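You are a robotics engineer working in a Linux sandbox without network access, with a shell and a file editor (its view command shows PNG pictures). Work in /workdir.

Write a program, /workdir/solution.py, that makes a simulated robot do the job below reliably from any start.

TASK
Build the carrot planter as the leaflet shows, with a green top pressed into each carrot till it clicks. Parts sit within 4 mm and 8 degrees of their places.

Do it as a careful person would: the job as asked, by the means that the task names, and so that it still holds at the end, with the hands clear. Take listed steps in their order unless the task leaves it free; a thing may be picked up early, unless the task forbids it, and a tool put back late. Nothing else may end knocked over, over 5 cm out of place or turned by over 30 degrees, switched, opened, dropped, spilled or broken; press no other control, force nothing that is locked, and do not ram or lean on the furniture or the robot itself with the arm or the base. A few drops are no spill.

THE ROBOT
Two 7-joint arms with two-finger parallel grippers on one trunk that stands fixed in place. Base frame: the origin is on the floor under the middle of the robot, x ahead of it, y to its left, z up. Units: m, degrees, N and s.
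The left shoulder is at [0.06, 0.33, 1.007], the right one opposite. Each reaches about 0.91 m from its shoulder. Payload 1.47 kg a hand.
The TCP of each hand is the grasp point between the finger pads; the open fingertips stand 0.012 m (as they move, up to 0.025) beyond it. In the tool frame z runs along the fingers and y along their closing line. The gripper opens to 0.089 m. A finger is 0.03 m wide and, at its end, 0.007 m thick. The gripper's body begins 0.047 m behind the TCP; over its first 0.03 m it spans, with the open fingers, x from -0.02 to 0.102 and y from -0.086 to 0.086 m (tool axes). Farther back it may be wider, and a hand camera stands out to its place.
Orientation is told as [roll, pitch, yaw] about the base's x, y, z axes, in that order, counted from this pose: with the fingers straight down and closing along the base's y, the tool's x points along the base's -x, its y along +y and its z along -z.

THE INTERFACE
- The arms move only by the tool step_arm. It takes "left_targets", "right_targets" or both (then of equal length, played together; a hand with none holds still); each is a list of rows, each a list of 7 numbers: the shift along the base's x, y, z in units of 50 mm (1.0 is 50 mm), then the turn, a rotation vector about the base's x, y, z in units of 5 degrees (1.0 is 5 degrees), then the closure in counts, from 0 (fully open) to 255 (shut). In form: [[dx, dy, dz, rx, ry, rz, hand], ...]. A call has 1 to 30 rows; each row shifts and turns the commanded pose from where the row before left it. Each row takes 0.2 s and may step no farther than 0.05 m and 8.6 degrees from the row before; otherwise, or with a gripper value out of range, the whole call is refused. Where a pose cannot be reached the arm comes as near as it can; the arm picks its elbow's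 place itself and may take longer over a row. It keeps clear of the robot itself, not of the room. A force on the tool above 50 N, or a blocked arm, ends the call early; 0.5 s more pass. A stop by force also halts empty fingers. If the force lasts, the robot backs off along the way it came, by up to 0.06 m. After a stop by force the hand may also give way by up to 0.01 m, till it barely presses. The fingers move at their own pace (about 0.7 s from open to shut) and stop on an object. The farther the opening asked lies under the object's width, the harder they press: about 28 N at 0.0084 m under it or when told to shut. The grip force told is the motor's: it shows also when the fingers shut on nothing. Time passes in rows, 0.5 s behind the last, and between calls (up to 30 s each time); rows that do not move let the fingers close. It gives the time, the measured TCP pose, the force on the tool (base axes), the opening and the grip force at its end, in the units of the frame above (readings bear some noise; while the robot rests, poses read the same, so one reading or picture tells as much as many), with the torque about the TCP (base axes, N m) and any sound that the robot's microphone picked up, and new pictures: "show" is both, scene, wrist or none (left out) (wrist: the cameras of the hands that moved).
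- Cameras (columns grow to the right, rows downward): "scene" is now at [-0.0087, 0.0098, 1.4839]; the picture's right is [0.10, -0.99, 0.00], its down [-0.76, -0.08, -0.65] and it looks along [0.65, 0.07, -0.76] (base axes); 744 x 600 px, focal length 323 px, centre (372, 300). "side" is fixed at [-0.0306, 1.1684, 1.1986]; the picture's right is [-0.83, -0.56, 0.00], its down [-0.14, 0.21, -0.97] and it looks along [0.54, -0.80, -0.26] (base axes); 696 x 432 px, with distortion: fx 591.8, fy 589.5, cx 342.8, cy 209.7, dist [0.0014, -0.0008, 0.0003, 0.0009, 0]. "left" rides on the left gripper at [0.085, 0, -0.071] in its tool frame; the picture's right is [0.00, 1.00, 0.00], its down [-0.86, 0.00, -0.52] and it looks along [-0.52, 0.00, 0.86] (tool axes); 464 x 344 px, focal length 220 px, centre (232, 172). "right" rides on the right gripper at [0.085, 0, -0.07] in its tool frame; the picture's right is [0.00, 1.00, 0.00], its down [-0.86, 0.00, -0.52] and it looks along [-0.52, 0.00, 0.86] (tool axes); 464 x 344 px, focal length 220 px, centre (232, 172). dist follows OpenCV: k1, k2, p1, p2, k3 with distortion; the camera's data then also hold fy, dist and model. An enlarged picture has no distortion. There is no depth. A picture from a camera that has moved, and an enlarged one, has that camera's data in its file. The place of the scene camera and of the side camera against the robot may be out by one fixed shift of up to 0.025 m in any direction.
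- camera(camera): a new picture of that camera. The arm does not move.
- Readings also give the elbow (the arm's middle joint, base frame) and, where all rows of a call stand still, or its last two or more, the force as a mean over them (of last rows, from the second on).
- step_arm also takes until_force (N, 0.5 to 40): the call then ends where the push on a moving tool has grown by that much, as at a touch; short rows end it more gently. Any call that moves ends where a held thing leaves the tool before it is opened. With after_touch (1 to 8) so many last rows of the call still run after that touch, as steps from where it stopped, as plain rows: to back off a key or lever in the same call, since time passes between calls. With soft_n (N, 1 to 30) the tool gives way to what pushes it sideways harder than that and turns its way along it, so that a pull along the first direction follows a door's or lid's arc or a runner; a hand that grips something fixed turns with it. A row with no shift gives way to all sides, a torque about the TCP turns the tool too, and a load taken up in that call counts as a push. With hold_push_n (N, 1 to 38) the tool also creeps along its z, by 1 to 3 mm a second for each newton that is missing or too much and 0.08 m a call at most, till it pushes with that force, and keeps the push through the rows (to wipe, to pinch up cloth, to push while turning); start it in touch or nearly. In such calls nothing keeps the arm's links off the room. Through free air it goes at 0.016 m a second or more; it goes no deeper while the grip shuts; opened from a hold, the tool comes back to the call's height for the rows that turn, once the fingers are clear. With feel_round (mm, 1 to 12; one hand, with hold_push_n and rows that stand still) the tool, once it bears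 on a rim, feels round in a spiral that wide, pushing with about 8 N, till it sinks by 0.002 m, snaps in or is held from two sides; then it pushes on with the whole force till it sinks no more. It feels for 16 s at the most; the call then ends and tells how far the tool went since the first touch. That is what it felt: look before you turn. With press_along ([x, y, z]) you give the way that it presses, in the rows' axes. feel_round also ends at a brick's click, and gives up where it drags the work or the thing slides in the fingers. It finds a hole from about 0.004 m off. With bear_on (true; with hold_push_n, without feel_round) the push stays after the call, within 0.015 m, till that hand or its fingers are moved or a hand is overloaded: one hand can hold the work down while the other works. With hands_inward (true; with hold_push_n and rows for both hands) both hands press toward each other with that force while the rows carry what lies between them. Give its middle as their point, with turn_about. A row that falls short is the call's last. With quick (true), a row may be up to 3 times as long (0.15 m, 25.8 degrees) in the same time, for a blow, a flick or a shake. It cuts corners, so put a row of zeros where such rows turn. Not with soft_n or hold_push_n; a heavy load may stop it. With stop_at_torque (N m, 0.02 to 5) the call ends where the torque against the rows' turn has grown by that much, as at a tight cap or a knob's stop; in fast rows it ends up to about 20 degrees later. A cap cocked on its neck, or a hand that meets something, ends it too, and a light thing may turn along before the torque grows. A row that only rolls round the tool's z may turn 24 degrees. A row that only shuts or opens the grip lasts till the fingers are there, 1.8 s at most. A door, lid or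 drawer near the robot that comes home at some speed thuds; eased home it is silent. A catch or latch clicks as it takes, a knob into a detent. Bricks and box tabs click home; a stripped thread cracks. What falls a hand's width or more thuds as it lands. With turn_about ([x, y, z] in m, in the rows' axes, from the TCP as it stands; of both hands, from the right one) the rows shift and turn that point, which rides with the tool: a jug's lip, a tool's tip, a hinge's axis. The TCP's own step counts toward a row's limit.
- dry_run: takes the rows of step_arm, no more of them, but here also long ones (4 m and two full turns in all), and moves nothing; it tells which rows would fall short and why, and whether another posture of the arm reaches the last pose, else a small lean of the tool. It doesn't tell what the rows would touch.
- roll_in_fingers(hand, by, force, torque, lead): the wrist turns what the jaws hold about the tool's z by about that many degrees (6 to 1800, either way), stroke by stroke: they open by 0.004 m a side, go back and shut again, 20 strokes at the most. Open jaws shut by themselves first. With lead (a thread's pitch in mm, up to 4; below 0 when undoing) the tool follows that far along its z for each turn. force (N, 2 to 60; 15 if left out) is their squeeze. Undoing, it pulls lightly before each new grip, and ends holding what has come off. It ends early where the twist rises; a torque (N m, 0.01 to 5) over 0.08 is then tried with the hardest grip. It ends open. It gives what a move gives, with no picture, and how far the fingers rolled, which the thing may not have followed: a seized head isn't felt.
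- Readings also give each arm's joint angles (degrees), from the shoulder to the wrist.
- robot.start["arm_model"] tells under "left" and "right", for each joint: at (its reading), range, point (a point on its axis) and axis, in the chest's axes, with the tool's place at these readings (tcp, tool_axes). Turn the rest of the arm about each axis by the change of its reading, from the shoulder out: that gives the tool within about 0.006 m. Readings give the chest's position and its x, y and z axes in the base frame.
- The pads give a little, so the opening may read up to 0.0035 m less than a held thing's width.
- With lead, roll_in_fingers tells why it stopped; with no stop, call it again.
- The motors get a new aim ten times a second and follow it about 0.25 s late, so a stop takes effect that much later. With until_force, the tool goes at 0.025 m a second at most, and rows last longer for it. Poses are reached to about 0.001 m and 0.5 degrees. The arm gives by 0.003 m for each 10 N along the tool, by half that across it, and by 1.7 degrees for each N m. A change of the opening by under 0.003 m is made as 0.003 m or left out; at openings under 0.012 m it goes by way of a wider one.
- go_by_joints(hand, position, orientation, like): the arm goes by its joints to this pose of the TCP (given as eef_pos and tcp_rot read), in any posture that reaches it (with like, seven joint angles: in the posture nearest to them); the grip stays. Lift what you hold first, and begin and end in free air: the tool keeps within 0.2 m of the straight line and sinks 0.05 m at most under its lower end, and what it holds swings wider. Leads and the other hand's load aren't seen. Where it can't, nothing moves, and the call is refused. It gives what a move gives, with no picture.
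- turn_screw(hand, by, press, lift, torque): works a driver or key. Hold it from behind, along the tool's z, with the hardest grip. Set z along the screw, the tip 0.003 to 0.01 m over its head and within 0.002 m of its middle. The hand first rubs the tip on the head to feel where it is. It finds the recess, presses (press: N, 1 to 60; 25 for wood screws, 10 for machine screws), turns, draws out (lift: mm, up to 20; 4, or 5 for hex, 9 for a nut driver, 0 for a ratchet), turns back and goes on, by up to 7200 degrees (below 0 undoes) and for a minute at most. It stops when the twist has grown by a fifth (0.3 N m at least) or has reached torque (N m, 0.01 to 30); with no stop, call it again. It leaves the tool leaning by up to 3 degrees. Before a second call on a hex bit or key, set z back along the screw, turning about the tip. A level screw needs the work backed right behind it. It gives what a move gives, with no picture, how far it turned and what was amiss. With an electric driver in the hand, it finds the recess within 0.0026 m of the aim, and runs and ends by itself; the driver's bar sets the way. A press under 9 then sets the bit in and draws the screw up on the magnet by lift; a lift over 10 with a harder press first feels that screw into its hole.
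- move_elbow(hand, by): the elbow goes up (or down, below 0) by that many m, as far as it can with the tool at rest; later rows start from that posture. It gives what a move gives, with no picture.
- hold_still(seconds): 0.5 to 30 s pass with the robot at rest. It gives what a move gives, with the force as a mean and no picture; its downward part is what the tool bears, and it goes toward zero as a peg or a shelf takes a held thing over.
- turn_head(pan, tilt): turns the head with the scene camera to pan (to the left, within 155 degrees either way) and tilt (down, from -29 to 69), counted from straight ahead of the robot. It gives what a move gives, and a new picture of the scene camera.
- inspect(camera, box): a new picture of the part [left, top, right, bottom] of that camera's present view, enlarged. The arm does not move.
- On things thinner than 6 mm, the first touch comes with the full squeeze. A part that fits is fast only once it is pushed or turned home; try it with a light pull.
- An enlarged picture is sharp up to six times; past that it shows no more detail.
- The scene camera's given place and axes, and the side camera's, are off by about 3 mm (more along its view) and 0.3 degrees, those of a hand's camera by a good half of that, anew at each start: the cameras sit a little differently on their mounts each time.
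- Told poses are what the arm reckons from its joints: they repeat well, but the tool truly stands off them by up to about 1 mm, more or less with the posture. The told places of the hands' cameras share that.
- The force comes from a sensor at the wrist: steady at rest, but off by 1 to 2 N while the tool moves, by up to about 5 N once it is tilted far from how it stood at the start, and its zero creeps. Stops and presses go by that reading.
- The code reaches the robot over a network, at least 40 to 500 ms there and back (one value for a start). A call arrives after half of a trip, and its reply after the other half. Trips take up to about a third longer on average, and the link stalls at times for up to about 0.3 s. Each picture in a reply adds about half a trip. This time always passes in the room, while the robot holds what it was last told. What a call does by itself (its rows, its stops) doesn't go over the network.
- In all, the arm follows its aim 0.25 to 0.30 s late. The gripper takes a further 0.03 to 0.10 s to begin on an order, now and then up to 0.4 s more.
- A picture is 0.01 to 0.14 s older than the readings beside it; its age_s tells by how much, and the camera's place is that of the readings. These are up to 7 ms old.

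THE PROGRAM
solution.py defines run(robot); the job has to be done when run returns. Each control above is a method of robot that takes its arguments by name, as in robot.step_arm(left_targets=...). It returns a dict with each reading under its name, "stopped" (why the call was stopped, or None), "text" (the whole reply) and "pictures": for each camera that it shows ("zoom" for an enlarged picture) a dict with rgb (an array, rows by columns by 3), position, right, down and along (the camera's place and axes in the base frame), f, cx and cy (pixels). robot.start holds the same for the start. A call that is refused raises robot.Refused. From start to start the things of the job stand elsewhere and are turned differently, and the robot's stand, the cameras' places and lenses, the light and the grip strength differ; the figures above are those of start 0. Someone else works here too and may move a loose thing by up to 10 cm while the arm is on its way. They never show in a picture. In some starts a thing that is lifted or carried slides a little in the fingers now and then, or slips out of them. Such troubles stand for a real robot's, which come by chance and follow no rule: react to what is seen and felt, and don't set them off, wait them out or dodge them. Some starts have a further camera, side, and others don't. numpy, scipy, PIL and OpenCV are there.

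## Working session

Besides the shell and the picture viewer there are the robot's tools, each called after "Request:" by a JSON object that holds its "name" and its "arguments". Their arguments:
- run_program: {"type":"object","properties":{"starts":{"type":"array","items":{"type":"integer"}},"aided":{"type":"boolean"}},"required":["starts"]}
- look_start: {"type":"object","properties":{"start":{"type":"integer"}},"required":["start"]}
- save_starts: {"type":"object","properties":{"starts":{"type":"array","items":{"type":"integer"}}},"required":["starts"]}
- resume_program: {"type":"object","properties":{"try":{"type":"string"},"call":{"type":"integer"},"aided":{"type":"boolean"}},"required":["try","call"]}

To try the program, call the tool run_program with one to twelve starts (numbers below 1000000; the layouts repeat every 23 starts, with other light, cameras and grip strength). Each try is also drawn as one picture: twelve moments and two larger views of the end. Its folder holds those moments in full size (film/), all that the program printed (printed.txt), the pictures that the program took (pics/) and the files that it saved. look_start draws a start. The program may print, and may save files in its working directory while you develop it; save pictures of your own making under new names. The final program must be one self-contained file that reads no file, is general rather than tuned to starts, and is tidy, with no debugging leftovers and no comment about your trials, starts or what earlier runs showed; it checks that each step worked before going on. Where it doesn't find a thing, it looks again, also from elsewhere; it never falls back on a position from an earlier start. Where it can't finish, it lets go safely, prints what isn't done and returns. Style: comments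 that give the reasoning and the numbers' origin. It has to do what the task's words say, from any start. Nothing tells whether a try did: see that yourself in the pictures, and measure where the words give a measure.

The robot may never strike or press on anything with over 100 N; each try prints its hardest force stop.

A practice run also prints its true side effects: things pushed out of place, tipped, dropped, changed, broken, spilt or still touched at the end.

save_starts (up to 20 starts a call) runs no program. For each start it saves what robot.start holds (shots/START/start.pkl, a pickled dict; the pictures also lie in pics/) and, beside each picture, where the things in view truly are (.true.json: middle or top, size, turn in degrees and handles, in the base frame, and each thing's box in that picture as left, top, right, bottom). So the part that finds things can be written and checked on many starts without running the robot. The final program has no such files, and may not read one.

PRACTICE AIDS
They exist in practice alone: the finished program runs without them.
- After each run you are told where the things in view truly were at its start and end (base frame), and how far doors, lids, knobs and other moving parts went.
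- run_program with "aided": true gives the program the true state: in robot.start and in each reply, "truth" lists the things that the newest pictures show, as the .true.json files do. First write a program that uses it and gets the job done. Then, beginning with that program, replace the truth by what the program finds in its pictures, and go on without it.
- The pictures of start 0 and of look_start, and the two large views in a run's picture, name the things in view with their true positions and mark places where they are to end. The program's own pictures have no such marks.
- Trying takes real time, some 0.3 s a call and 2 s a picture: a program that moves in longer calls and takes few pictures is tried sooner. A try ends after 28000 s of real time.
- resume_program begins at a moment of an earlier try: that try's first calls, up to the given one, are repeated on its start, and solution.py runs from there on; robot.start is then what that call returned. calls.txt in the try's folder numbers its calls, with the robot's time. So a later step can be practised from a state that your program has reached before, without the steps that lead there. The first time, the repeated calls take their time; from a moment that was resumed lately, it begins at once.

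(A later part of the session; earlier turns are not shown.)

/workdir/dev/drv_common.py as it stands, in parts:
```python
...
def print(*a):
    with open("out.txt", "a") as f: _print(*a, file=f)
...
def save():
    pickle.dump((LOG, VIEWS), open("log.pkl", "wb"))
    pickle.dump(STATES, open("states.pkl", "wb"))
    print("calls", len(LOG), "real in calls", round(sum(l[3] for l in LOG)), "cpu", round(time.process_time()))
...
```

Request:
{"name": "run_program", "arguments": {"starts": [148,149,150,151,152,153,154,155,156,157,158]}}

```text
start 148: the program ran to its end; ended at 1560 s after 915 calls; force stops 0; side effects: none; picture: runs/058_start148/film.png
truly, at the start (base frame, m): long side panel middle [0.505, 0.073, 0.775], turned -88.0 degrees; short end panel middle [0.46, 0.322, 0.775], turned -88.0 degrees; long side panel middle [0.459, 0.072, 0.775], turned -88.0 degrees; short end panel middle [0.458, 0.402, 0.775], turned -88.0 degrees; soil board middle [0.395, 0.07, 0.764], turned -88.0 degrees; wooden carrot middle [0.381, 0.345, 0.76], turned 120.0 degrees; wooden carrot middle [0.394, 0.461, 0.76], turned -153.0 degrees; wooden carrot middle [0.508, 0.39, 0.76], turned -178.0 degrees; wooden carrot middle [0.459, 0.585, 0.752], turned -63.0 degrees; wooden carrot middle [0.423, 0.289, 0.76], turned 28.0 degrees; garden sign middle [0.651, -0.212, 0.811], turned -88.0 degrees; carrot top middle [0.617, -0.166, 0.754], turned -5.0 degrees; carrot top middle [0.699, -0.278, 0.749], turned -11.0 degrees; carrot top middle [0.453, -0.201, 0.754], turned -153.0 degrees; carrot top middle [0.607, -0.232, 0.754], turned -32.0 degrees; carrot top middle [0.7, -0.176, 0.749], turned 170.0 degrees
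truly, at the end (base frame, m): long side panel middle [0.623, 0.096, 0.791], turned -88.0 degrees; short end panel middle [0.593, 0.219, 0.791], turned -178.0 degrees; long side panel middle [0.571, 0.095, 0.791], turned -88.0 degrees; short end panel middle [0.601, -0.027, 0.791], turned 2.0 degrees; soil board middle [0.597, 0.095, 0.822], turned -88.0 degrees; wooden carrot middle [0.597, 0.096, 0.806], turned -16.0 degrees; wooden carrot middle [0.599, 0.011, 0.806], turned 80.0 degrees; wooden carrot middle [0.595, 0.18, 0.806], turned -23.0 degrees; wooden carrot middle [0.596, 0.138, 0.806], turned -137.0 degrees; wooden carrot middle [0.598, 0.054, 0.806], turned -167.0 degrees; garden sign middle [0.602, -0.071, 0.827], turned -88.0 degrees; carrot top middle [0.598, 0.054, 0.876], turned 92.0 degrees; carrot top middle [0.596, 0.138, 0.876], turned 92.0 degrees; carrot top middle [0.599, 0.011, 0.876], turned 92.0 degrees; carrot top middle [0.595, 0.18, 0.876], turned 92.0 degrees; carrot top middle [0.597, 0.096, 0.876], turned 92.0 degrees
Setback: the carrot has left the fingers
Setback: the jaws haven't closed well on the top
Setback: the top has left the fingers
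Setback: the sign has left the fingers
The planter is built.

start 149: the program ran to its end; ended at 1112 s after 781 calls; force stops 0; side effects: none; picture: runs/058_start149/film.png
truly, at the start (base frame, m): long side panel middle [0.509, 0.065, 0.775], turned -94.0 degrees; short end panel middle [0.487, 0.317, 0.775], turned -94.0 degrees; long side panel middle [0.463, 0.068, 0.775], turned -94.0 degrees; short end panel middle [0.492, 0.397, 0.775], turned -94.0 degrees; soil board middle [0.399, 0.072, 0.764], turned -94.0 degrees; wooden carrot middle [0.433, 0.334, 0.76], turned -139.0 degrees; wooden carrot middle [0.539, 0.396, 0.76], turned 18.0 degrees; wooden carrot middle [0.513, 0.234, 0.762], turned -171.0 degrees; wooden carrot middle [0.459, 0.452, 0.76], turned -36.0 degrees; wooden carrot middle [0.743, 0.454, 0.752], turned -145.0 degrees; garden sign middle [0.628, -0.233, 0.811], turned -94.0 degrees; carrot top middle [0.677, -0.239, 0.749], turned -4.0 degrees; carrot top middle [0.698, -0.195, 0.746], turned 113.0 degrees; carrot top middle [0.437, -0.236, 0.754], turned -12.0 degrees; carrot top middle [0.696, -0.283, 0.746], turned 70.0 degrees; carrot top middle [0.427, -0.304, 0.754], turned -130.0 degrees
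truly, at the end (base frame, m): long side panel middle [0.628, 0.077, 0.791], turned -94.0 degrees; short end panel middle [0.61, 0.202, 0.791], turned -4.0 degrees; long side panel middle [0.577, 0.081, 0.791], turned -94.0 degrees; short end panel middle [0.595, -0.044, 0.791], turned -4.0 degrees; soil board middle [0.603, 0.079, 0.822], turned 86.0 degrees; wooden carrot middle [0.603, 0.079, 0.806], turned 29.0 degrees; wooden carrot middle [0.608, 0.163, 0.806], turned -27.0 degrees; wooden carrot middle [0.597, -0.004, 0.806], turned 81.0 degrees; wooden carrot middle [0.6, 0.038, 0.806], turned 19.0 degrees; wooden carrot middle [0.605, 0.121, 0.806], turned -99.0 degrees; garden sign middle [0.591, -0.087, 0.827], turned -94.0 degrees; carrot top middle [0.608, 0.163, 0.876], turned 87.0 degrees; carrot top middle [0.603, 0.079, 0.876], turned 87.0 degrees; carrot top middle [0.605, 0.121, 0.876], turned 86.0 degrees; carrot top middle [0.598, -0.005, 0.876], turned 87.0 degrees; carrot top middle [0.6, 0.038, 0.876], turned 87.0 degrees
Setback: no top is seen that can be taken
The planter is built.

start 150: the program ran to its end; ended at 1143 s after 714 calls; force stops 0; side effects: none; picture: runs/058_start150/film.png
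truly, at the start (base frame, m): long side panel middle [0.502, -0.098, 0.775], turned -94.0 degrees; short end panel middle [0.481, 0.154, 0.775], turned -94.0 degrees; long side panel middle [0.456, -0.095, 0.775], turned -94.0 degrees; short end panel middle [0.486, 0.234, 0.775], turned -94.0 degrees; soil board middle [0.392, -0.091, 0.764], turned -94.0 degrees; wooden carrot middle [0.433, 0.277, 0.763], turned -113.0 degrees; wooden carrot middle [0.528, 0.3, 0.76], turned 18.0 degrees; wooden carrot middle [0.545, 0.097, 0.76], turned -70.0 degrees; wooden carrot middle [0.385, 0.1, 0.76], turned -100.0 degrees; wooden carrot middle [0.622, 0.367, 0.752], turned 125.0 degrees; garden sign middle [0.619, -0.397, 0.811], turned -94.0 degrees; carrot top middle [0.421, -0.419, 0.754], turned 160.0 degrees; carrot top middle [0.674, -0.436, 0.746], turned 24.0 degrees; carrot top middle [0.588, -0.461, 0.754], turned -7.0 degrees; carrot top middle [0.579, -0.402, 0.754], turned 155.0 degrees; carrot top middle [0.462, -0.431, 0.78], turned -94.0 degrees
truly, at the end (base frame, m): long side panel middle [0.621, -0.086, 0.791], turned -94.0 degrees; short end panel middle [0.587, -0.207, 0.791], turned -4.0 degrees; long side panel middle [0.569, -0.082, 0.791], turned -94.0 degrees; short end panel middle [0.603, 0.039, 0.791], turned 176.0 degrees; soil board middle [0.596, -0.084, 0.822], turned 86.0 degrees; wooden carrot middle [0.595, -0.085, 0.806], turned 76.0 degrees; wooden carrot middle [0.593, -0.126, 0.806], turned 72.0 degrees; wooden carrot middle [0.59, -0.167, 0.806], turned 56.0 degrees; wooden carrot middle [0.598, -0.043, 0.806], turned 159.0 degrees; wooden carrot middle [0.601, 0.0, 0.806], turned 166.0 degrees; garden sign middle [0.584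, -0.25, 0.827], turned -94.0 degrees; carrot top middle [0.593, -0.126, 0.876], turned 86.0 degrees; carrot top middle [0.595, -0.085, 0.876], turned 86.0 degrees; carrot top middle [0.598, -0.043, 0.876], turned 86.0 degrees; carrot top middle [0.59, -0.167, 0.876], turned 86.0 degrees; carrot top middle [0.601, 0.0, 0.876], turned 86.0 degrees
The planter is built.

start 151: the program ran to its end; ended at 1170 s after 742 calls; force stops 0; side effects: none; picture: runs/058_start151/film.png
truly, at the start (base frame, m): long side panel middle [0.595, 0.005, 0.775], turned -84.0 degrees; short end panel middle [0.532, 0.25, 0.775], turned -84.0 degrees; long side panel middle [0.549, 0.001, 0.775], turned -84.0 degrees; short end panel middle [0.524, 0.33, 0.775], turned -84.0 degrees; soil board middle [0.485, -0.006, 0.764], turned -84.0 degrees; wooden carrot middle [0.427, 0.322, 0.76], turned -32.0 degrees; wooden carrot middle [0.585, 0.388, 0.76], turned -167.0 degrees; wooden carrot middle [0.455, 0.208, 0.76], turned -33.0 degrees; wooden carrot middle [0.716, 0.434, 0.759], turned -148.0 degrees; wooden carrot middle [0.744, 0.245, 0.76], turned 5.0 degrees; garden sign middle [0.76, -0.27, 0.811], turned -84.0 degrees; carrot top middle [0.723, -0.352, 0.754], turned -40.0 degrees; carrot top middle [0.558, -0.24, 0.754], turned 32.0 degrees; carrot top middle [0.568, -0.304, 0.754], turned -15.0 degrees; carrot top middle [0.604, -0.27, 0.78], turned -84.0 degrees; carrot top middle [0.703, -0.253, 0.754], turned -173.0 degrees
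truly, at the end (base frame, m): long side panel middle [0.71, 0.037, 0.791], turned -84.0 degrees; short end panel middle [0.697, -0.088, 0.791], turned -174.0 degrees; long side panel middle [0.659, 0.032, 0.791], turned 96.0 degrees; short end panel middle [0.672, 0.157, 0.791], turned 6.0 degrees; soil board middle [0.685, 0.034, 0.822], turned 96.0 degrees; wooden carrot middle [0.684, 0.035, 0.806], turned 166.0 degrees; wooden carrot middle [0.689, -0.007, 0.806], turned 107.0 degrees; wooden carrot middle [0.693, -0.05, 0.806], turned 155.0 degrees; wooden carrot middle [0.68, 0.076, 0.806], turned 0.0 degrees; wooden carrot middle [0.676, 0.118, 0.806], turned -16.0 degrees; garden sign middle [0.701, -0.132, 0.827], turned -84.0 degrees; carrot top middle [0.68, 0.076, 0.876], turned 96.0 degrees; carrot top middle [0.693, -0.05, 0.876], turned 95.0 degrees; carrot top middle [0.685, 0.034, 0.876], turned 96.0 degrees; carrot top middle [0.689, -0.007, 0.876], turned -84.0 degrees; carrot top middle [0.676, 0.118, 0.876], turned 96.0 degrees
The planter is built.

start 152: the program ran to its end; ended at 1239 s after 826 calls; force stops 0; side effects: none; picture: runs/058_start152/film.png
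truly, at the start (base frame, m): long side panel middle [0.557, -0.007, 0.775], turned -96.0 degrees; short end panel middle [0.543, 0.246, 0.775], turned -96.0 degrees; long side panel middle [0.511, -0.002, 0.775], turned -96.0 degrees; short end panel middle [0.551, 0.326, 0.775], turned -96.0 degrees; soil board middle [0.447, 0.004, 0.764], turned -96.0 degrees; wooden carrot middle [0.692, 0.188, 0.76], turned 75.0 degrees; wooden carrot middle [0.686, 0.157, 0.776], turned -96.0 degrees; wooden carrot middle [0.598, 0.261, 0.76], turned 2.0 degrees; wooden carrot middle [0.475, 0.303, 0.76], turned -15.0 degrees; wooden carrot middle [0.746, 0.448, 0.752], turned -130.0 degrees; garden sign middle [0.665, -0.308, 0.811], turned -96.0 degrees; carrot top middle [0.607, -0.332, 0.754], turned 165.0 degrees; carrot top middle [0.612, -0.25, 0.754], turned 24.0 degrees; carrot top middle [0.727, -0.33, 0.746], turned -168.0 degrees; carrot top middle [0.472, -0.333, 0.754], turned -178.0 degrees; carrot top middle [0.507, -0.338, 0.78], turned -96.0 degrees
truly, at the end (base frame, m): long side panel middle [0.676, 0.003, 0.791], turned -96.0 degrees; short end panel middle [0.639, -0.118, 0.791], turned -5.0 degrees; long side panel middle [0.625, 0.007, 0.791], turned -96.0 degrees; short end panel middle [0.662, 0.127, 0.791], turned -6.0 degrees; soil board middle [0.651, 0.005, 0.822], turned -96.0 degrees; wooden carrot middle [0.643, -0.078, 0.806], turned 126.0 degrees; wooden carrot middle [0.659, 0.088, 0.806], turned -81.0 degrees; wooden carrot middle [0.647, -0.037, 0.806], turned 12.0 degrees; wooden carrot middle [0.651, 0.005, 0.806], turned 106.0 degrees; wooden carrot middle [0.655, 0.046, 0.806], turned -38.0 degrees; garden sign middle [0.634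, -0.161, 0.827], turned -96.0 degrees; carrot top middle [0.643, -0.078, 0.876], turned 84.0 degrees; carrot top middle [0.647, -0.037, 0.876], turned 84.0 degrees; carrot top middle [0.655, 0.047, 0.876], turned 84.0 degrees; carrot top middle [0.659, 0.088, 0.876], turned 85.0 degrees; carrot top middle [0.651, 0.005, 0.876], turned 84.0 degrees
The planter is built.

start 153: the program ran to its end; ended at 1419 s after 849 calls; force stops 0; side effects: none; picture: runs/058_start153/film.png
truly, at the start (base frame, m): long side panel middle [0.527, 0.053, 0.775], turned -94.0 degrees; short end panel middle [0.505, 0.305, 0.775], turned -94.0 degrees; long side panel middle [0.481, 0.056, 0.775], turned -94.0 degrees; short end panel middle [0.51, 0.384, 0.775], turned -94.0 degrees; soil board middle [0.418, 0.06, 0.764], turned -94.0 degrees; wooden carrot middle [0.726, 0.202, 0.752], turned 172.0 degrees; wooden carrot middle [0.514, 0.241, 0.76], turned 56.0 degrees; wooden carrot middle [0.775, 0.39, 0.752], turned -161.0 degrees; wooden carrot middle [0.57, 0.396, 0.76], turned 165.0 degrees; wooden carrot middle [0.396, 0.274, 0.76], turned 99.0 degrees; garden sign middle [0.646, -0.245, 0.811], turned -94.0 degrees; carrot top middle [0.697, -0.246, 0.748], turned -4.0 degrees; carrot top middle [0.595, -0.33, 0.754], turned -157.0 degrees; carrot top middle [0.453, -0.205, 0.754], turned 162.0 degrees; carrot top middle [0.594, -0.278, 0.754], turned 31.0 degrees; carrot top middle [0.601, -0.227, 0.754], turned -24.0 degrees
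truly, at the end (base frame, m): long side panel middle [0.646, 0.065, 0.791], turned -94.0 degrees; short end panel middle [0.612, -0.056, 0.791], turned -3.0 degrees; long side panel middle [0.594, 0.068, 0.791], turned -94.0 degrees; short end panel middle [0.628, 0.189, 0.791], turned -4.0 degrees; soil board middle [0.621, 0.066, 0.822], turned 86.0 degrees; wooden carrot middle [0.625, 0.15, 0.806], turned 113.0 degrees; wooden carrot middle [0.62, 0.066, 0.806], turned 54.0 degrees; wooden carrot middle [0.618, 0.025, 0.806], turned 172.0 degrees; wooden carrot middle [0.623, 0.109, 0.806], turned 7.0 degrees; wooden carrot middle [0.615, -0.017, 0.806], turned 94.0 degrees; garden sign middle [0.609, -0.1, 0.827], turned -94.0 degrees; carrot top middle [0.62, 0.066, 0.876], turned 86.0 degrees; carrot top middle [0.618, 0.025, 0.876], turned 87.0 degrees; carrot top middle [0.615, -0.017, 0.876], turned 87.0 degrees; carrot top middle [0.623, 0.109, 0.876], turned 86.0 degrees; carrot top middle [0.625, 0.15, 0.876], turned 86.0 degrees
The planter is built.

start 154: the program ran to its end; ended at 1505 s after 816 calls; force stops 0; side effects: none; picture: runs/058_start154/film.png
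truly, at the start (base frame, m): long side panel middle [0.574, 0.03, 0.775], turned -97.0 degrees; short end panel middle [0.565, 0.283, 0.775], turned -97.0 degrees; long side panel middle [0.528, 0.035, 0.775], turned -97.0 degrees; short end panel middle [0.574, 0.362, 0.775], turned -97.0 degrees; soil board middle [0.465, 0.043, 0.764], turned -97.0 degrees; wooden carrot middle [0.529, 0.394, 0.76], turned 162.0 degrees; wooden carrot middle [0.487, 0.204, 0.76], turned -66.0 degrees; wooden carrot middle [0.626, 0.256, 0.76], turned -143.0 degrees; wooden carrot middle [0.645, 0.417, 0.76], turned 132.0 degrees; wooden carrot middle [0.843, 0.422, 0.752], turned -165.0 degrees; garden sign middle [0.677, -0.274, 0.811], turned -97.0 degrees; carrot top middle [0.639, -0.257, 0.754], turned 2.0 degrees; carrot top middle [0.488, -0.202, 0.754], turned 155.0 degrees; carrot top middle [0.719, -0.36, 0.751], turned 102.0 degrees; carrot top middle [0.621, -0.316, 0.754], turned 146.0 degrees; carrot top middle [0.48, -0.326, 0.754], turned -13.0 degrees
truly, at the end (base frame, m): long side panel middle [0.696, 0.036, 0.791], turned -96.0 degrees; short end panel middle [0.656, -0.083, 0.791], turned -6.0 degrees; long side panel middle [0.644, 0.042, 0.791], turned -96.0 degrees; short end panel middle [0.683, 0.161, 0.791], turned -6.0 degrees; soil board middle [0.67, 0.038, 0.822], turned -96.0 degrees; wooden carrot middle [0.661, -0.044, 0.806], turned 127.0 degrees; wooden carrot middle [0.67, 0.039, 0.806], turned 0.0 degrees; wooden carrot middle [0.674, 0.08, 0.806], turned 94.0 degrees; wooden carrot middle [0.665, -0.003, 0.806], turned 95.0 degrees; wooden carrot middle [0.679, 0.122, 0.806], turned 163.0 degrees; garden sign middle [0.651, -0.127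, 0.827], turned -96.0 degrees; carrot top middle [0.674, 0.08, 0.876], turned 84.0 degrees; carrot top middle [0.661, -0.044, 0.876], turned 84.0 degrees; carrot top middle [0.665, -0.003, 0.876], turned 84.0 degrees; carrot top middle [0.679, 0.122, 0.876], turned 84.0 degrees; carrot top middle [0.67, 0.039, 0.876], turned 84.0 degrees
Setback: the jaws haven't closed well on the top
The planter is built.

start 155: the program ran to its end; ended at 1346 s after 828 calls; force stops 0; side effects: none; picture: runs/058_start155/film.png
truly, at the start (base frame, m): long side panel middle [0.598, -0.003, 0.775], turned -93.0 degrees; short end panel middle [0.575, 0.249, 0.775], turned -93.0 degrees; long side panel middle [0.552, 0.0, 0.775], turned -93.0 degrees; short end panel middle [0.58, 0.329, 0.775], turned -93.0 degrees; soil board middle [0.488, 0.004, 0.764], turned -93.0 degrees; wooden carrot middle [0.627, 0.378, 0.76], turned 173.0 degrees; wooden carrot middle [0.491, 0.221, 0.76], turned 115.0 degrees; wooden carrot middle [0.727, 0.393, 0.76], turned 90.0 degrees; wooden carrot middle [0.846, 0.33, 0.752], turned 173.0 degrees; wooden carrot middle [0.494, 0.277, 0.76], turned 144.0 degrees; garden sign middle [0.718, -0.301, 0.811], turned -93.0 degrees; carrot top middle [0.668, -0.272, 0.754], turned 33.0 degrees; carrot top middle [0.517, -0.284, 0.754], turned 168.0 degrees; carrot top middle [0.656, -0.379, 0.754], turned 8.0 degrees; carrot top middle [0.782, -0.291, 0.749], turned -75.0 degrees; carrot top middle [0.701, -0.38, 0.754], turned 84.0 degrees
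truly, at the end (base frame, m): long side panel middle [0.717, 0.01, 0.791], turned -93.0 degrees; short end panel middle [0.684, -0.111, 0.791], turned -3.0 degrees; long side panel middle [0.665, 0.013, 0.791], turned -93.0 degrees; short end panel middle [0.698, 0.135, 0.791], turned -4.0 degrees; soil board middle [0.692, 0.012, 0.822], turned -93.0 degrees; wooden carrot middle [0.692, 0.011, 0.806], turned 87.0 degrees; wooden carrot middle [0.69, -0.03, 0.806], turned 128.0 degrees; wooden carrot middle [0.696, 0.095, 0.806], turned 31.0 degrees; wooden carrot middle [0.687, -0.072, 0.806], turned -63.0 degrees; wooden carrot middle [0.694, 0.054, 0.806], turned 37.0 degrees; garden sign middle [0.681, -0.155, 0.827], turned -93.0 degrees; carrot top middle [0.687, -0.072, 0.876], turned 87.0 degrees; carrot top middle [0.69, -0.03, 0.876], turned 86.0 degrees; carrot top middle [0.692, 0.011, 0.876], turned 86.0 degrees; carrot top middle [0.696, 0.096, 0.876], turned 87.0 degrees; carrot top middle [0.694, 0.054, 0.876], turned 87.0 degrees
The planter is built.

start 156: the program ran to its end; ended at 1423 s after 807 calls; force stops 0; side effects: none; picture: runs/058_start156/film.png
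truly, at the start (base frame, m): long side panel middle [0.543, -0.036, 0.775], turned -97.0 degrees; short end panel middle [0.534, 0.217, 0.775], turned -97.0 degrees; long side panel middle [0.497, -0.03, 0.775], turned -97.0 degrees; short end panel middle [0.544, 0.296, 0.775], turned -97.0 degrees; soil board middle [0.434, -0.023, 0.764], turned -97.0 degrees; wooden carrot middle [0.826, 0.253, 0.752], turned 151.0 degrees; wooden carrot middle [0.584, 0.311, 0.76], turned 168.0 degrees; wooden carrot middle [0.498, 0.157, 0.76], turned 29.0 degrees; wooden carrot middle [0.411, 0.199, 0.759], turned -130.0 degrees; wooden carrot middle [0.573, 0.18, 0.76], turned 9.0 degrees; garden sign middle [0.645, -0.34, 0.811], turned -97.0 degrees; carrot top middle [0.595, -0.36, 0.754], turned -35.0 degrees; carrot top middle [0.605, -0.289, 0.754], turned -128.0 degrees; carrot top middle [0.593, -0.423, 0.754], turned 15.0 degrees; carrot top middle [0.704, -0.36, 0.748], turned 58.0 degrees; carrot top middle [0.454, -0.328, 0.754], turned -12.0 degrees
truly, at the end (base frame, m): long side panel middle [0.663, -0.03, 0.791], turned 83.0 degrees; short end panel middle [0.622, -0.149, 0.791], turned 173.0 degrees; long side panel middle [0.611, -0.024, 0.791], turned -97.0 degrees; short end panel middle [0.651, 0.096, 0.791], turned 174.0 degrees; soil board middle [0.638, -0.026, 0.822], turned 83.0 degrees; wooden carrot middle [0.632, -0.068, 0.806], turned 86.0 degrees; wooden carrot middle [0.642, 0.015, 0.806], turned 108.0 degrees; wooden carrot middle [0.637, -0.027, 0.806], turned 110.0 degrees; wooden carrot middle [0.647, 0.057, 0.806], turned 80.0 degrees; wooden carrot middle [0.627, -0.11, 0.806], turned 56.0 degrees; garden sign middle [0.618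, -0.192, 0.827], turned -97.0 degrees; carrot top middle [0.627, -0.11, 0.876], turned 83.0 degrees; carrot top middle [0.632, -0.068, 0.876], turned 83.0 degrees; carrot top middle [0.637, -0.027, 0.876], turned 83.0 degrees; carrot top middle [0.642, 0.015, 0.876], turned 83.0 degrees; carrot top middle [0.647, 0.057, 0.876], turned 84.0 degrees
Setback: the carrot has left the fingers
The planter is built.

start 157: the program ran to its end; ended at 1377 s after 832 calls; force stops 0; side effects: none; picture: runs/058_start157/film.png
truly, at the start (base frame, m): long side panel middle [0.498, 0.136, 0.775], turned -85.0 degrees; short end panel middle [0.437, 0.382, 0.775], turned -85.0 degrees; long side panel middle [0.452, 0.132, 0.775], turned -85.0 degrees; short end panel middle [0.43, 0.461, 0.775], turned -85.0 degrees; soil board middle [0.388, 0.126, 0.764], turned -85.0 degrees; wooden carrot middle [0.607, 0.392, 0.798], turned -85.0 degrees; wooden carrot middle [0.601, 0.452, 0.798], turned -85.0 degrees; wooden carrot middle [0.33, 0.391, 0.76], turned 18.0 degrees; wooden carrot middle [0.706, 0.359, 0.752], turned 131.0 degrees; wooden carrot middle [0.434, 0.303, 0.76], turned 84.0 degrees; garden sign middle [0.661, -0.14, 0.811], turned -85.0 degrees; carrot top middle [0.48, -0.148, 0.778], turned 180.0 degrees; carrot top middle [0.696, -0.177, 0.752], turned -89.0 degrees; carrot top middle [0.468, -0.191, 0.754], turned -25.0 degrees; carrot top middle [0.65, -0.214, 0.754], turned -17.0 degrees; carrot top middle [0.615, -0.145, 0.754], turned -44.0 degrees
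truly, at the end (base frame, m): long side panel middle [0.561, 0.162, 0.791], turned -85.0 degrees; short end panel middle [0.599, 0.042, 0.791], turned 5.0 degrees; long side panel middle [0.613, 0.167, 0.791], turned -85.0 degrees; short end panel middle [0.576, 0.287, 0.791], turned 5.0 degrees; soil board middle [0.588, 0.164, 0.822], turned -85.0 degrees; wooden carrot middle [0.591, 0.122, 0.806], turned 150.0 degrees; wooden carrot middle [0.595, 0.081, 0.806], turned 120.0 degrees; wooden carrot middle [0.587, 0.164, 0.806], turned -26.0 degrees; wooden carrot middle [0.58, 0.248, 0.806], turned 44.0 degrees; wooden carrot middle [0.583, 0.206, 0.806], turned -2.0 degrees; garden sign middle [0.602, -0.001, 0.827], turned -84.0 degrees; carrot top middle [0.595, 0.081, 0.876], turned 95.0 degrees; carrot top middle [0.583, 0.206, 0.876], turned 95.0 degrees; carrot top middle [0.587, 0.164, 0.876], turned 95.0 degrees; carrot top middle [0.591, 0.122, 0.876], turned 95.0 degrees; carrot top middle [0.579, 0.248, 0.876], turned 95.0 degrees
Setback: the side panel has left the fingers
Setback: the top has left the fingers
The planter is built.

start 158: the program ran to its end; ended at 1308 s after 745 calls; force stops 0; side effects: none; picture: runs/058_start158/film.png
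truly, at the start (base frame, m): long side panel middle [0.469, -0.064, 0.775], turned -94.0 degrees; short end panel middle [0.449, 0.188, 0.775], turned -94.0 degrees; long side panel middle [0.423, -0.06, 0.775], turned -94.0 degrees; short end panel middle [0.454, 0.268, 0.775], turned -94.0 degrees; soil board middle [0.359, -0.056, 0.764], turned -94.0 degrees; wooden carrot middle [0.495, 0.145, 0.76], turned -154.0 degrees; wooden carrot middle [0.707, 0.253, 0.752], turned -13.0 degrees; wooden carrot middle [0.42, 0.373, 0.755], turned 129.0 degrees; wooden carrot middle [0.614, 0.377, 0.752], turned 64.0 degrees; wooden carrot middle [0.434, 0.32, 0.76], turned 85.0 degrees; garden sign middle [0.585, -0.363, 0.811], turned -94.0 degrees; carrot top middle [0.538, -0.363, 0.754], turned 128.0 degrees; carrot top middle [0.393, -0.39, 0.754], turned -9.0 degrees; carrot top middle [0.654, -0.393, 0.746], turned -173.0 degrees; carrot top middle [0.616, -0.441, 0.752], turned 85.0 degrees; carrot top middle [0.427, -0.397, 0.78], turned -94.0 degrees
truly, at the end (base frame, m): long side panel middle [0.588, -0.052, 0.791], turned -94.0 degrees; short end panel middle [0.554, -0.173, 0.791], turned -4.0 degrees; long side panel middle [0.536, -0.049, 0.791], turned 86.0 degrees; short end panel middle [0.571, 0.073, 0.791], turned -4.0 degrees; soil board middle [0.563, -0.049, 0.822], turned -94.0 degrees; wooden carrot middle [0.559, -0.092, 0.806], turned 75.0 degrees; wooden carrot middle [0.565, -0.008, 0.806], turned -85.0 degrees; wooden carrot middle [0.568, 0.034, 0.806], turned -14.0 degrees; wooden carrot middle [0.562, -0.05, 0.806], turned 171.0 degrees; wooden carrot middle [0.557, -0.134, 0.806], turned 133.0 degrees; garden sign middle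 [0.551, -0.217, 0.827], turned -94.0 degrees; carrot top middle [0.556, -0.134, 0.876], turned 86.0 degrees; carrot top middle [0.56, -0.092, 0.876], turned 86.0 degrees; carrot top middle [0.563, -0.05, 0.876], turned 86.0 degrees; carrot top middle [0.568, 0.034, 0.876], turned 86.0 degrees; carrot top middle [0.565, -0.008, 0.876], turned 86.0 degrees
The planter is built.
```

```bash
cd /workdir
cat > /tmp/ends.py <<'EOF'
import numpy as np
# true end poses as told by the run (mm, deg): side,end,side,end,soil,5 carrots,sign,5 tops
D = {
149:"628,77,-94 610,202,-4 577,81,-94 595,-44,-4 603,79,86 603,79 608,163 597,-4 600,38 605,121 591,-87,-94 608,163,87 603,79,87 605,121,86 598,-5,87 600,38,87",
150:"621,-86,-94 587,-207,-4 569,-82,-94 603,39,176 596,-84,86 595,-85 593,-126 590,-167 598,-43 601,0 584,-250,-94 593,-126,86 595,-85,86 598,-43,86 590,-167,86 601,0,86",
151:"710,37,-84 697,-88,-174 659,32,96 672,157,6 685,34,96 684,35 689,-7 693,-50 680,76 676,118 701,-132,-84 680,76,96 693,-50,95 685,34,96 689,-7,-84 676,118,96",
152:"676,3,-96 639,-118,-5 625,7,-96 662,127,-6 651,5,-96 643,-78 659,88 647,-37 651,5 655,46 634,-161,-96 643,-78,84 647,-37,84 655,47,84 659,88,85 651,5,84",
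153:"646,65,-94 612,-56,-3 594,68,-94 628,189,-4 621,66,86 625,150 620,66 618,25 623,109 615,-17 609,-100,-94 620,66,86 618,25,87 615,-17,87 623,109,86 625,150,86",
154:"696,36,-96 656,-83,-6 644,42,-96 683,161,-6 670,38,-96 661,-44 670,39 674,80 665,-3 679,122 651,-127,-96 674,80,84 661,-44,84 665,-3,84 679,122,84 670,39,84",
155:"717,10,-93 684,-111,-3 665,13,-93 698,135,-4 692,12,-93 692,11 690,-30 696,95 687,-72 694,54 681,-155,-93 687,-72,87 690,-30,86 692,11,86 696,96,87 694,54,87",
156:"663,-30,83 622,-149,173 611,-24,-97 651,96,174 638,-26,83 632,-68 642,15 637,-27 647,57 627,-110 618,-192,-97 627,-110,83 632,-68,83 637,-27,83 642,15,83 647,57,84",
157:"561,162,-85 599,42,5 613,167,-85 576,287,5 588,164,-85 591,122 595,81 587,164 580,248 583,206 602,-1,-84 595,81,95 583,206,95 587,164,95 591,122,95 579,248,95",
158:"588,-52,-94 554,-173,-4 536,-49,86 571,73,-4 563,-49,-94 559,-92 565,-8 568,34 562,-50 557,-134 551,-217,-94 556,-134,86 560,-92,86 563,-50,86 568,34,86 565,-8,86"}
holes=[(0,42*i) for i in range(-2,3)]
side=[(26,0),(-26,0)]; end=[(0,123),(0,-123)]
places=[side,end,side,end,[(0,0)]]+[holes]*5+[[(0,-167)]]+[holes]*5
for s,t in D.items():
    rows=[list(map(float,r.split(','))) for r in t.split()]
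    p=np.array([r[:2] for r in rows]); c=p[:4].mean(0); v=c-p[10]; v/=np.linalg.norm(v); u=np.array([v[1],-v[0]])
    yaw=np.degrees(np.arctan2(u[1],u[0])); q=(p-c)@np.array([u,v]).T
    d=[np.linalg.norm(np.array(pl)-a,axis=1) for pl,a in zip(places,q)]
    ang=[abs((r[2]-yaw-(0 if i in(1,3) else 90)+90)%180-90) for i,r in enumerate(rows) if len(r)>2]
    print(s,'worst %.1f mm, %.1f deg'%(max(x.min() for x in d),max(ang)),'holes filled',len({x.argmin() for x in d[5:10]}),len({x.argmin() for x in d[11:]}))
EOF
python /tmp/ends.py
cat runs/057_*/printed.txt runs/058_*/printed.txt | sort | uniq -c
echo "tries with slips: $(grep -l 'left the fingers' runs/057_*/printed.txt runs/058_*/printed.txt | wc -l), slips: $(cat runs/057_*/printed.txt runs/058_*/printed.txt | grep -c 'left the fingers')"
cmp solution.py runs/058_start158/solution.py && cmp solution.py runs/057_start136/solution.py && echo "solution.py is the file that ran"
python - <<'EOF'
from PIL import Image
import glob
ims=[]
for s in range(149,159):
    f=sorted(glob.glob(f'/workdir/runs/058_start{s}/pics/*.png'),key=lambda n:int(n.split('/')[-1].split('_')[0]))[-1]
    ims.append(Image.open(f).convert('RGB').resize((320,258)))
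m=Image.new('RGB',(1600,516))
for i,im in enumerate(ims): m.paste(im,(320*(i%5),258*(i//5)))
m.save('/tmp/m.png')
EOF
```

```text
149 worst 1.3 mm, 1.0 deg holes filled 5 5
150 worst 1.0 mm, 0.2 deg holes filled 5 5
151 worst 0.9 mm, 0.7 deg holes filled 5 5
152 worst 1.2 mm, 0.7 deg holes filled 5 5
153 worst 1.1 mm, 0.8 deg holes filled 5 5
154 worst 1.0 mm, 0.4 deg holes filled 5 5
155 worst 1.5 mm, 0.6 deg holes filled 5 5
156 worst 1.5 mm, 0.5 deg holes filled 5 5
157 worst 0.9 mm, 0.9 deg holes filled 5 5
158 worst 1.5 mm, 0.1 deg holes filled 5 5
      1 Setback: no top is seen that can be taken
      9 Setback: the carrot has left the fingers
      2 Setback: the end panel has left the fingers
      4 Setback: the jaws haven't closed well on the top
      1 Setback: the side panel has left the fingers
      1 Setback: the sign has left the fingers
      5 Setback: the top has left the fingers
      2 Setback: the top is not where it was
     23 The planter is built.
tries with slips: 9, slips: 18
solution.py is the file that ran
```

View /tmp/m.png

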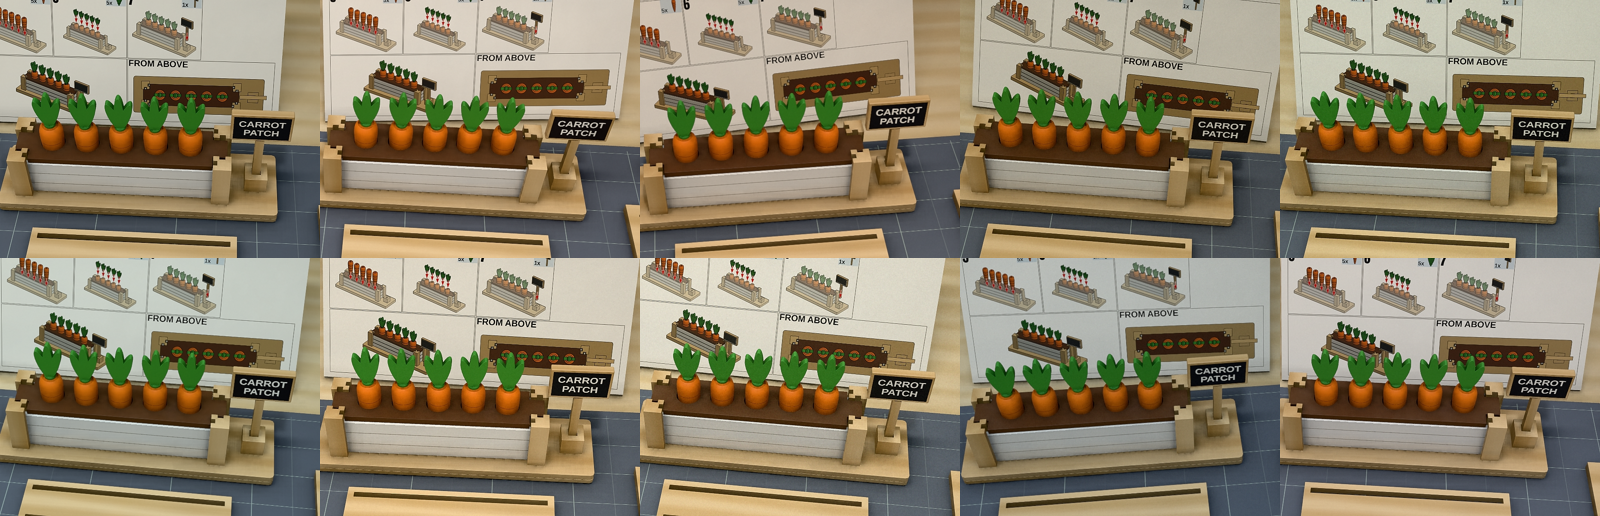

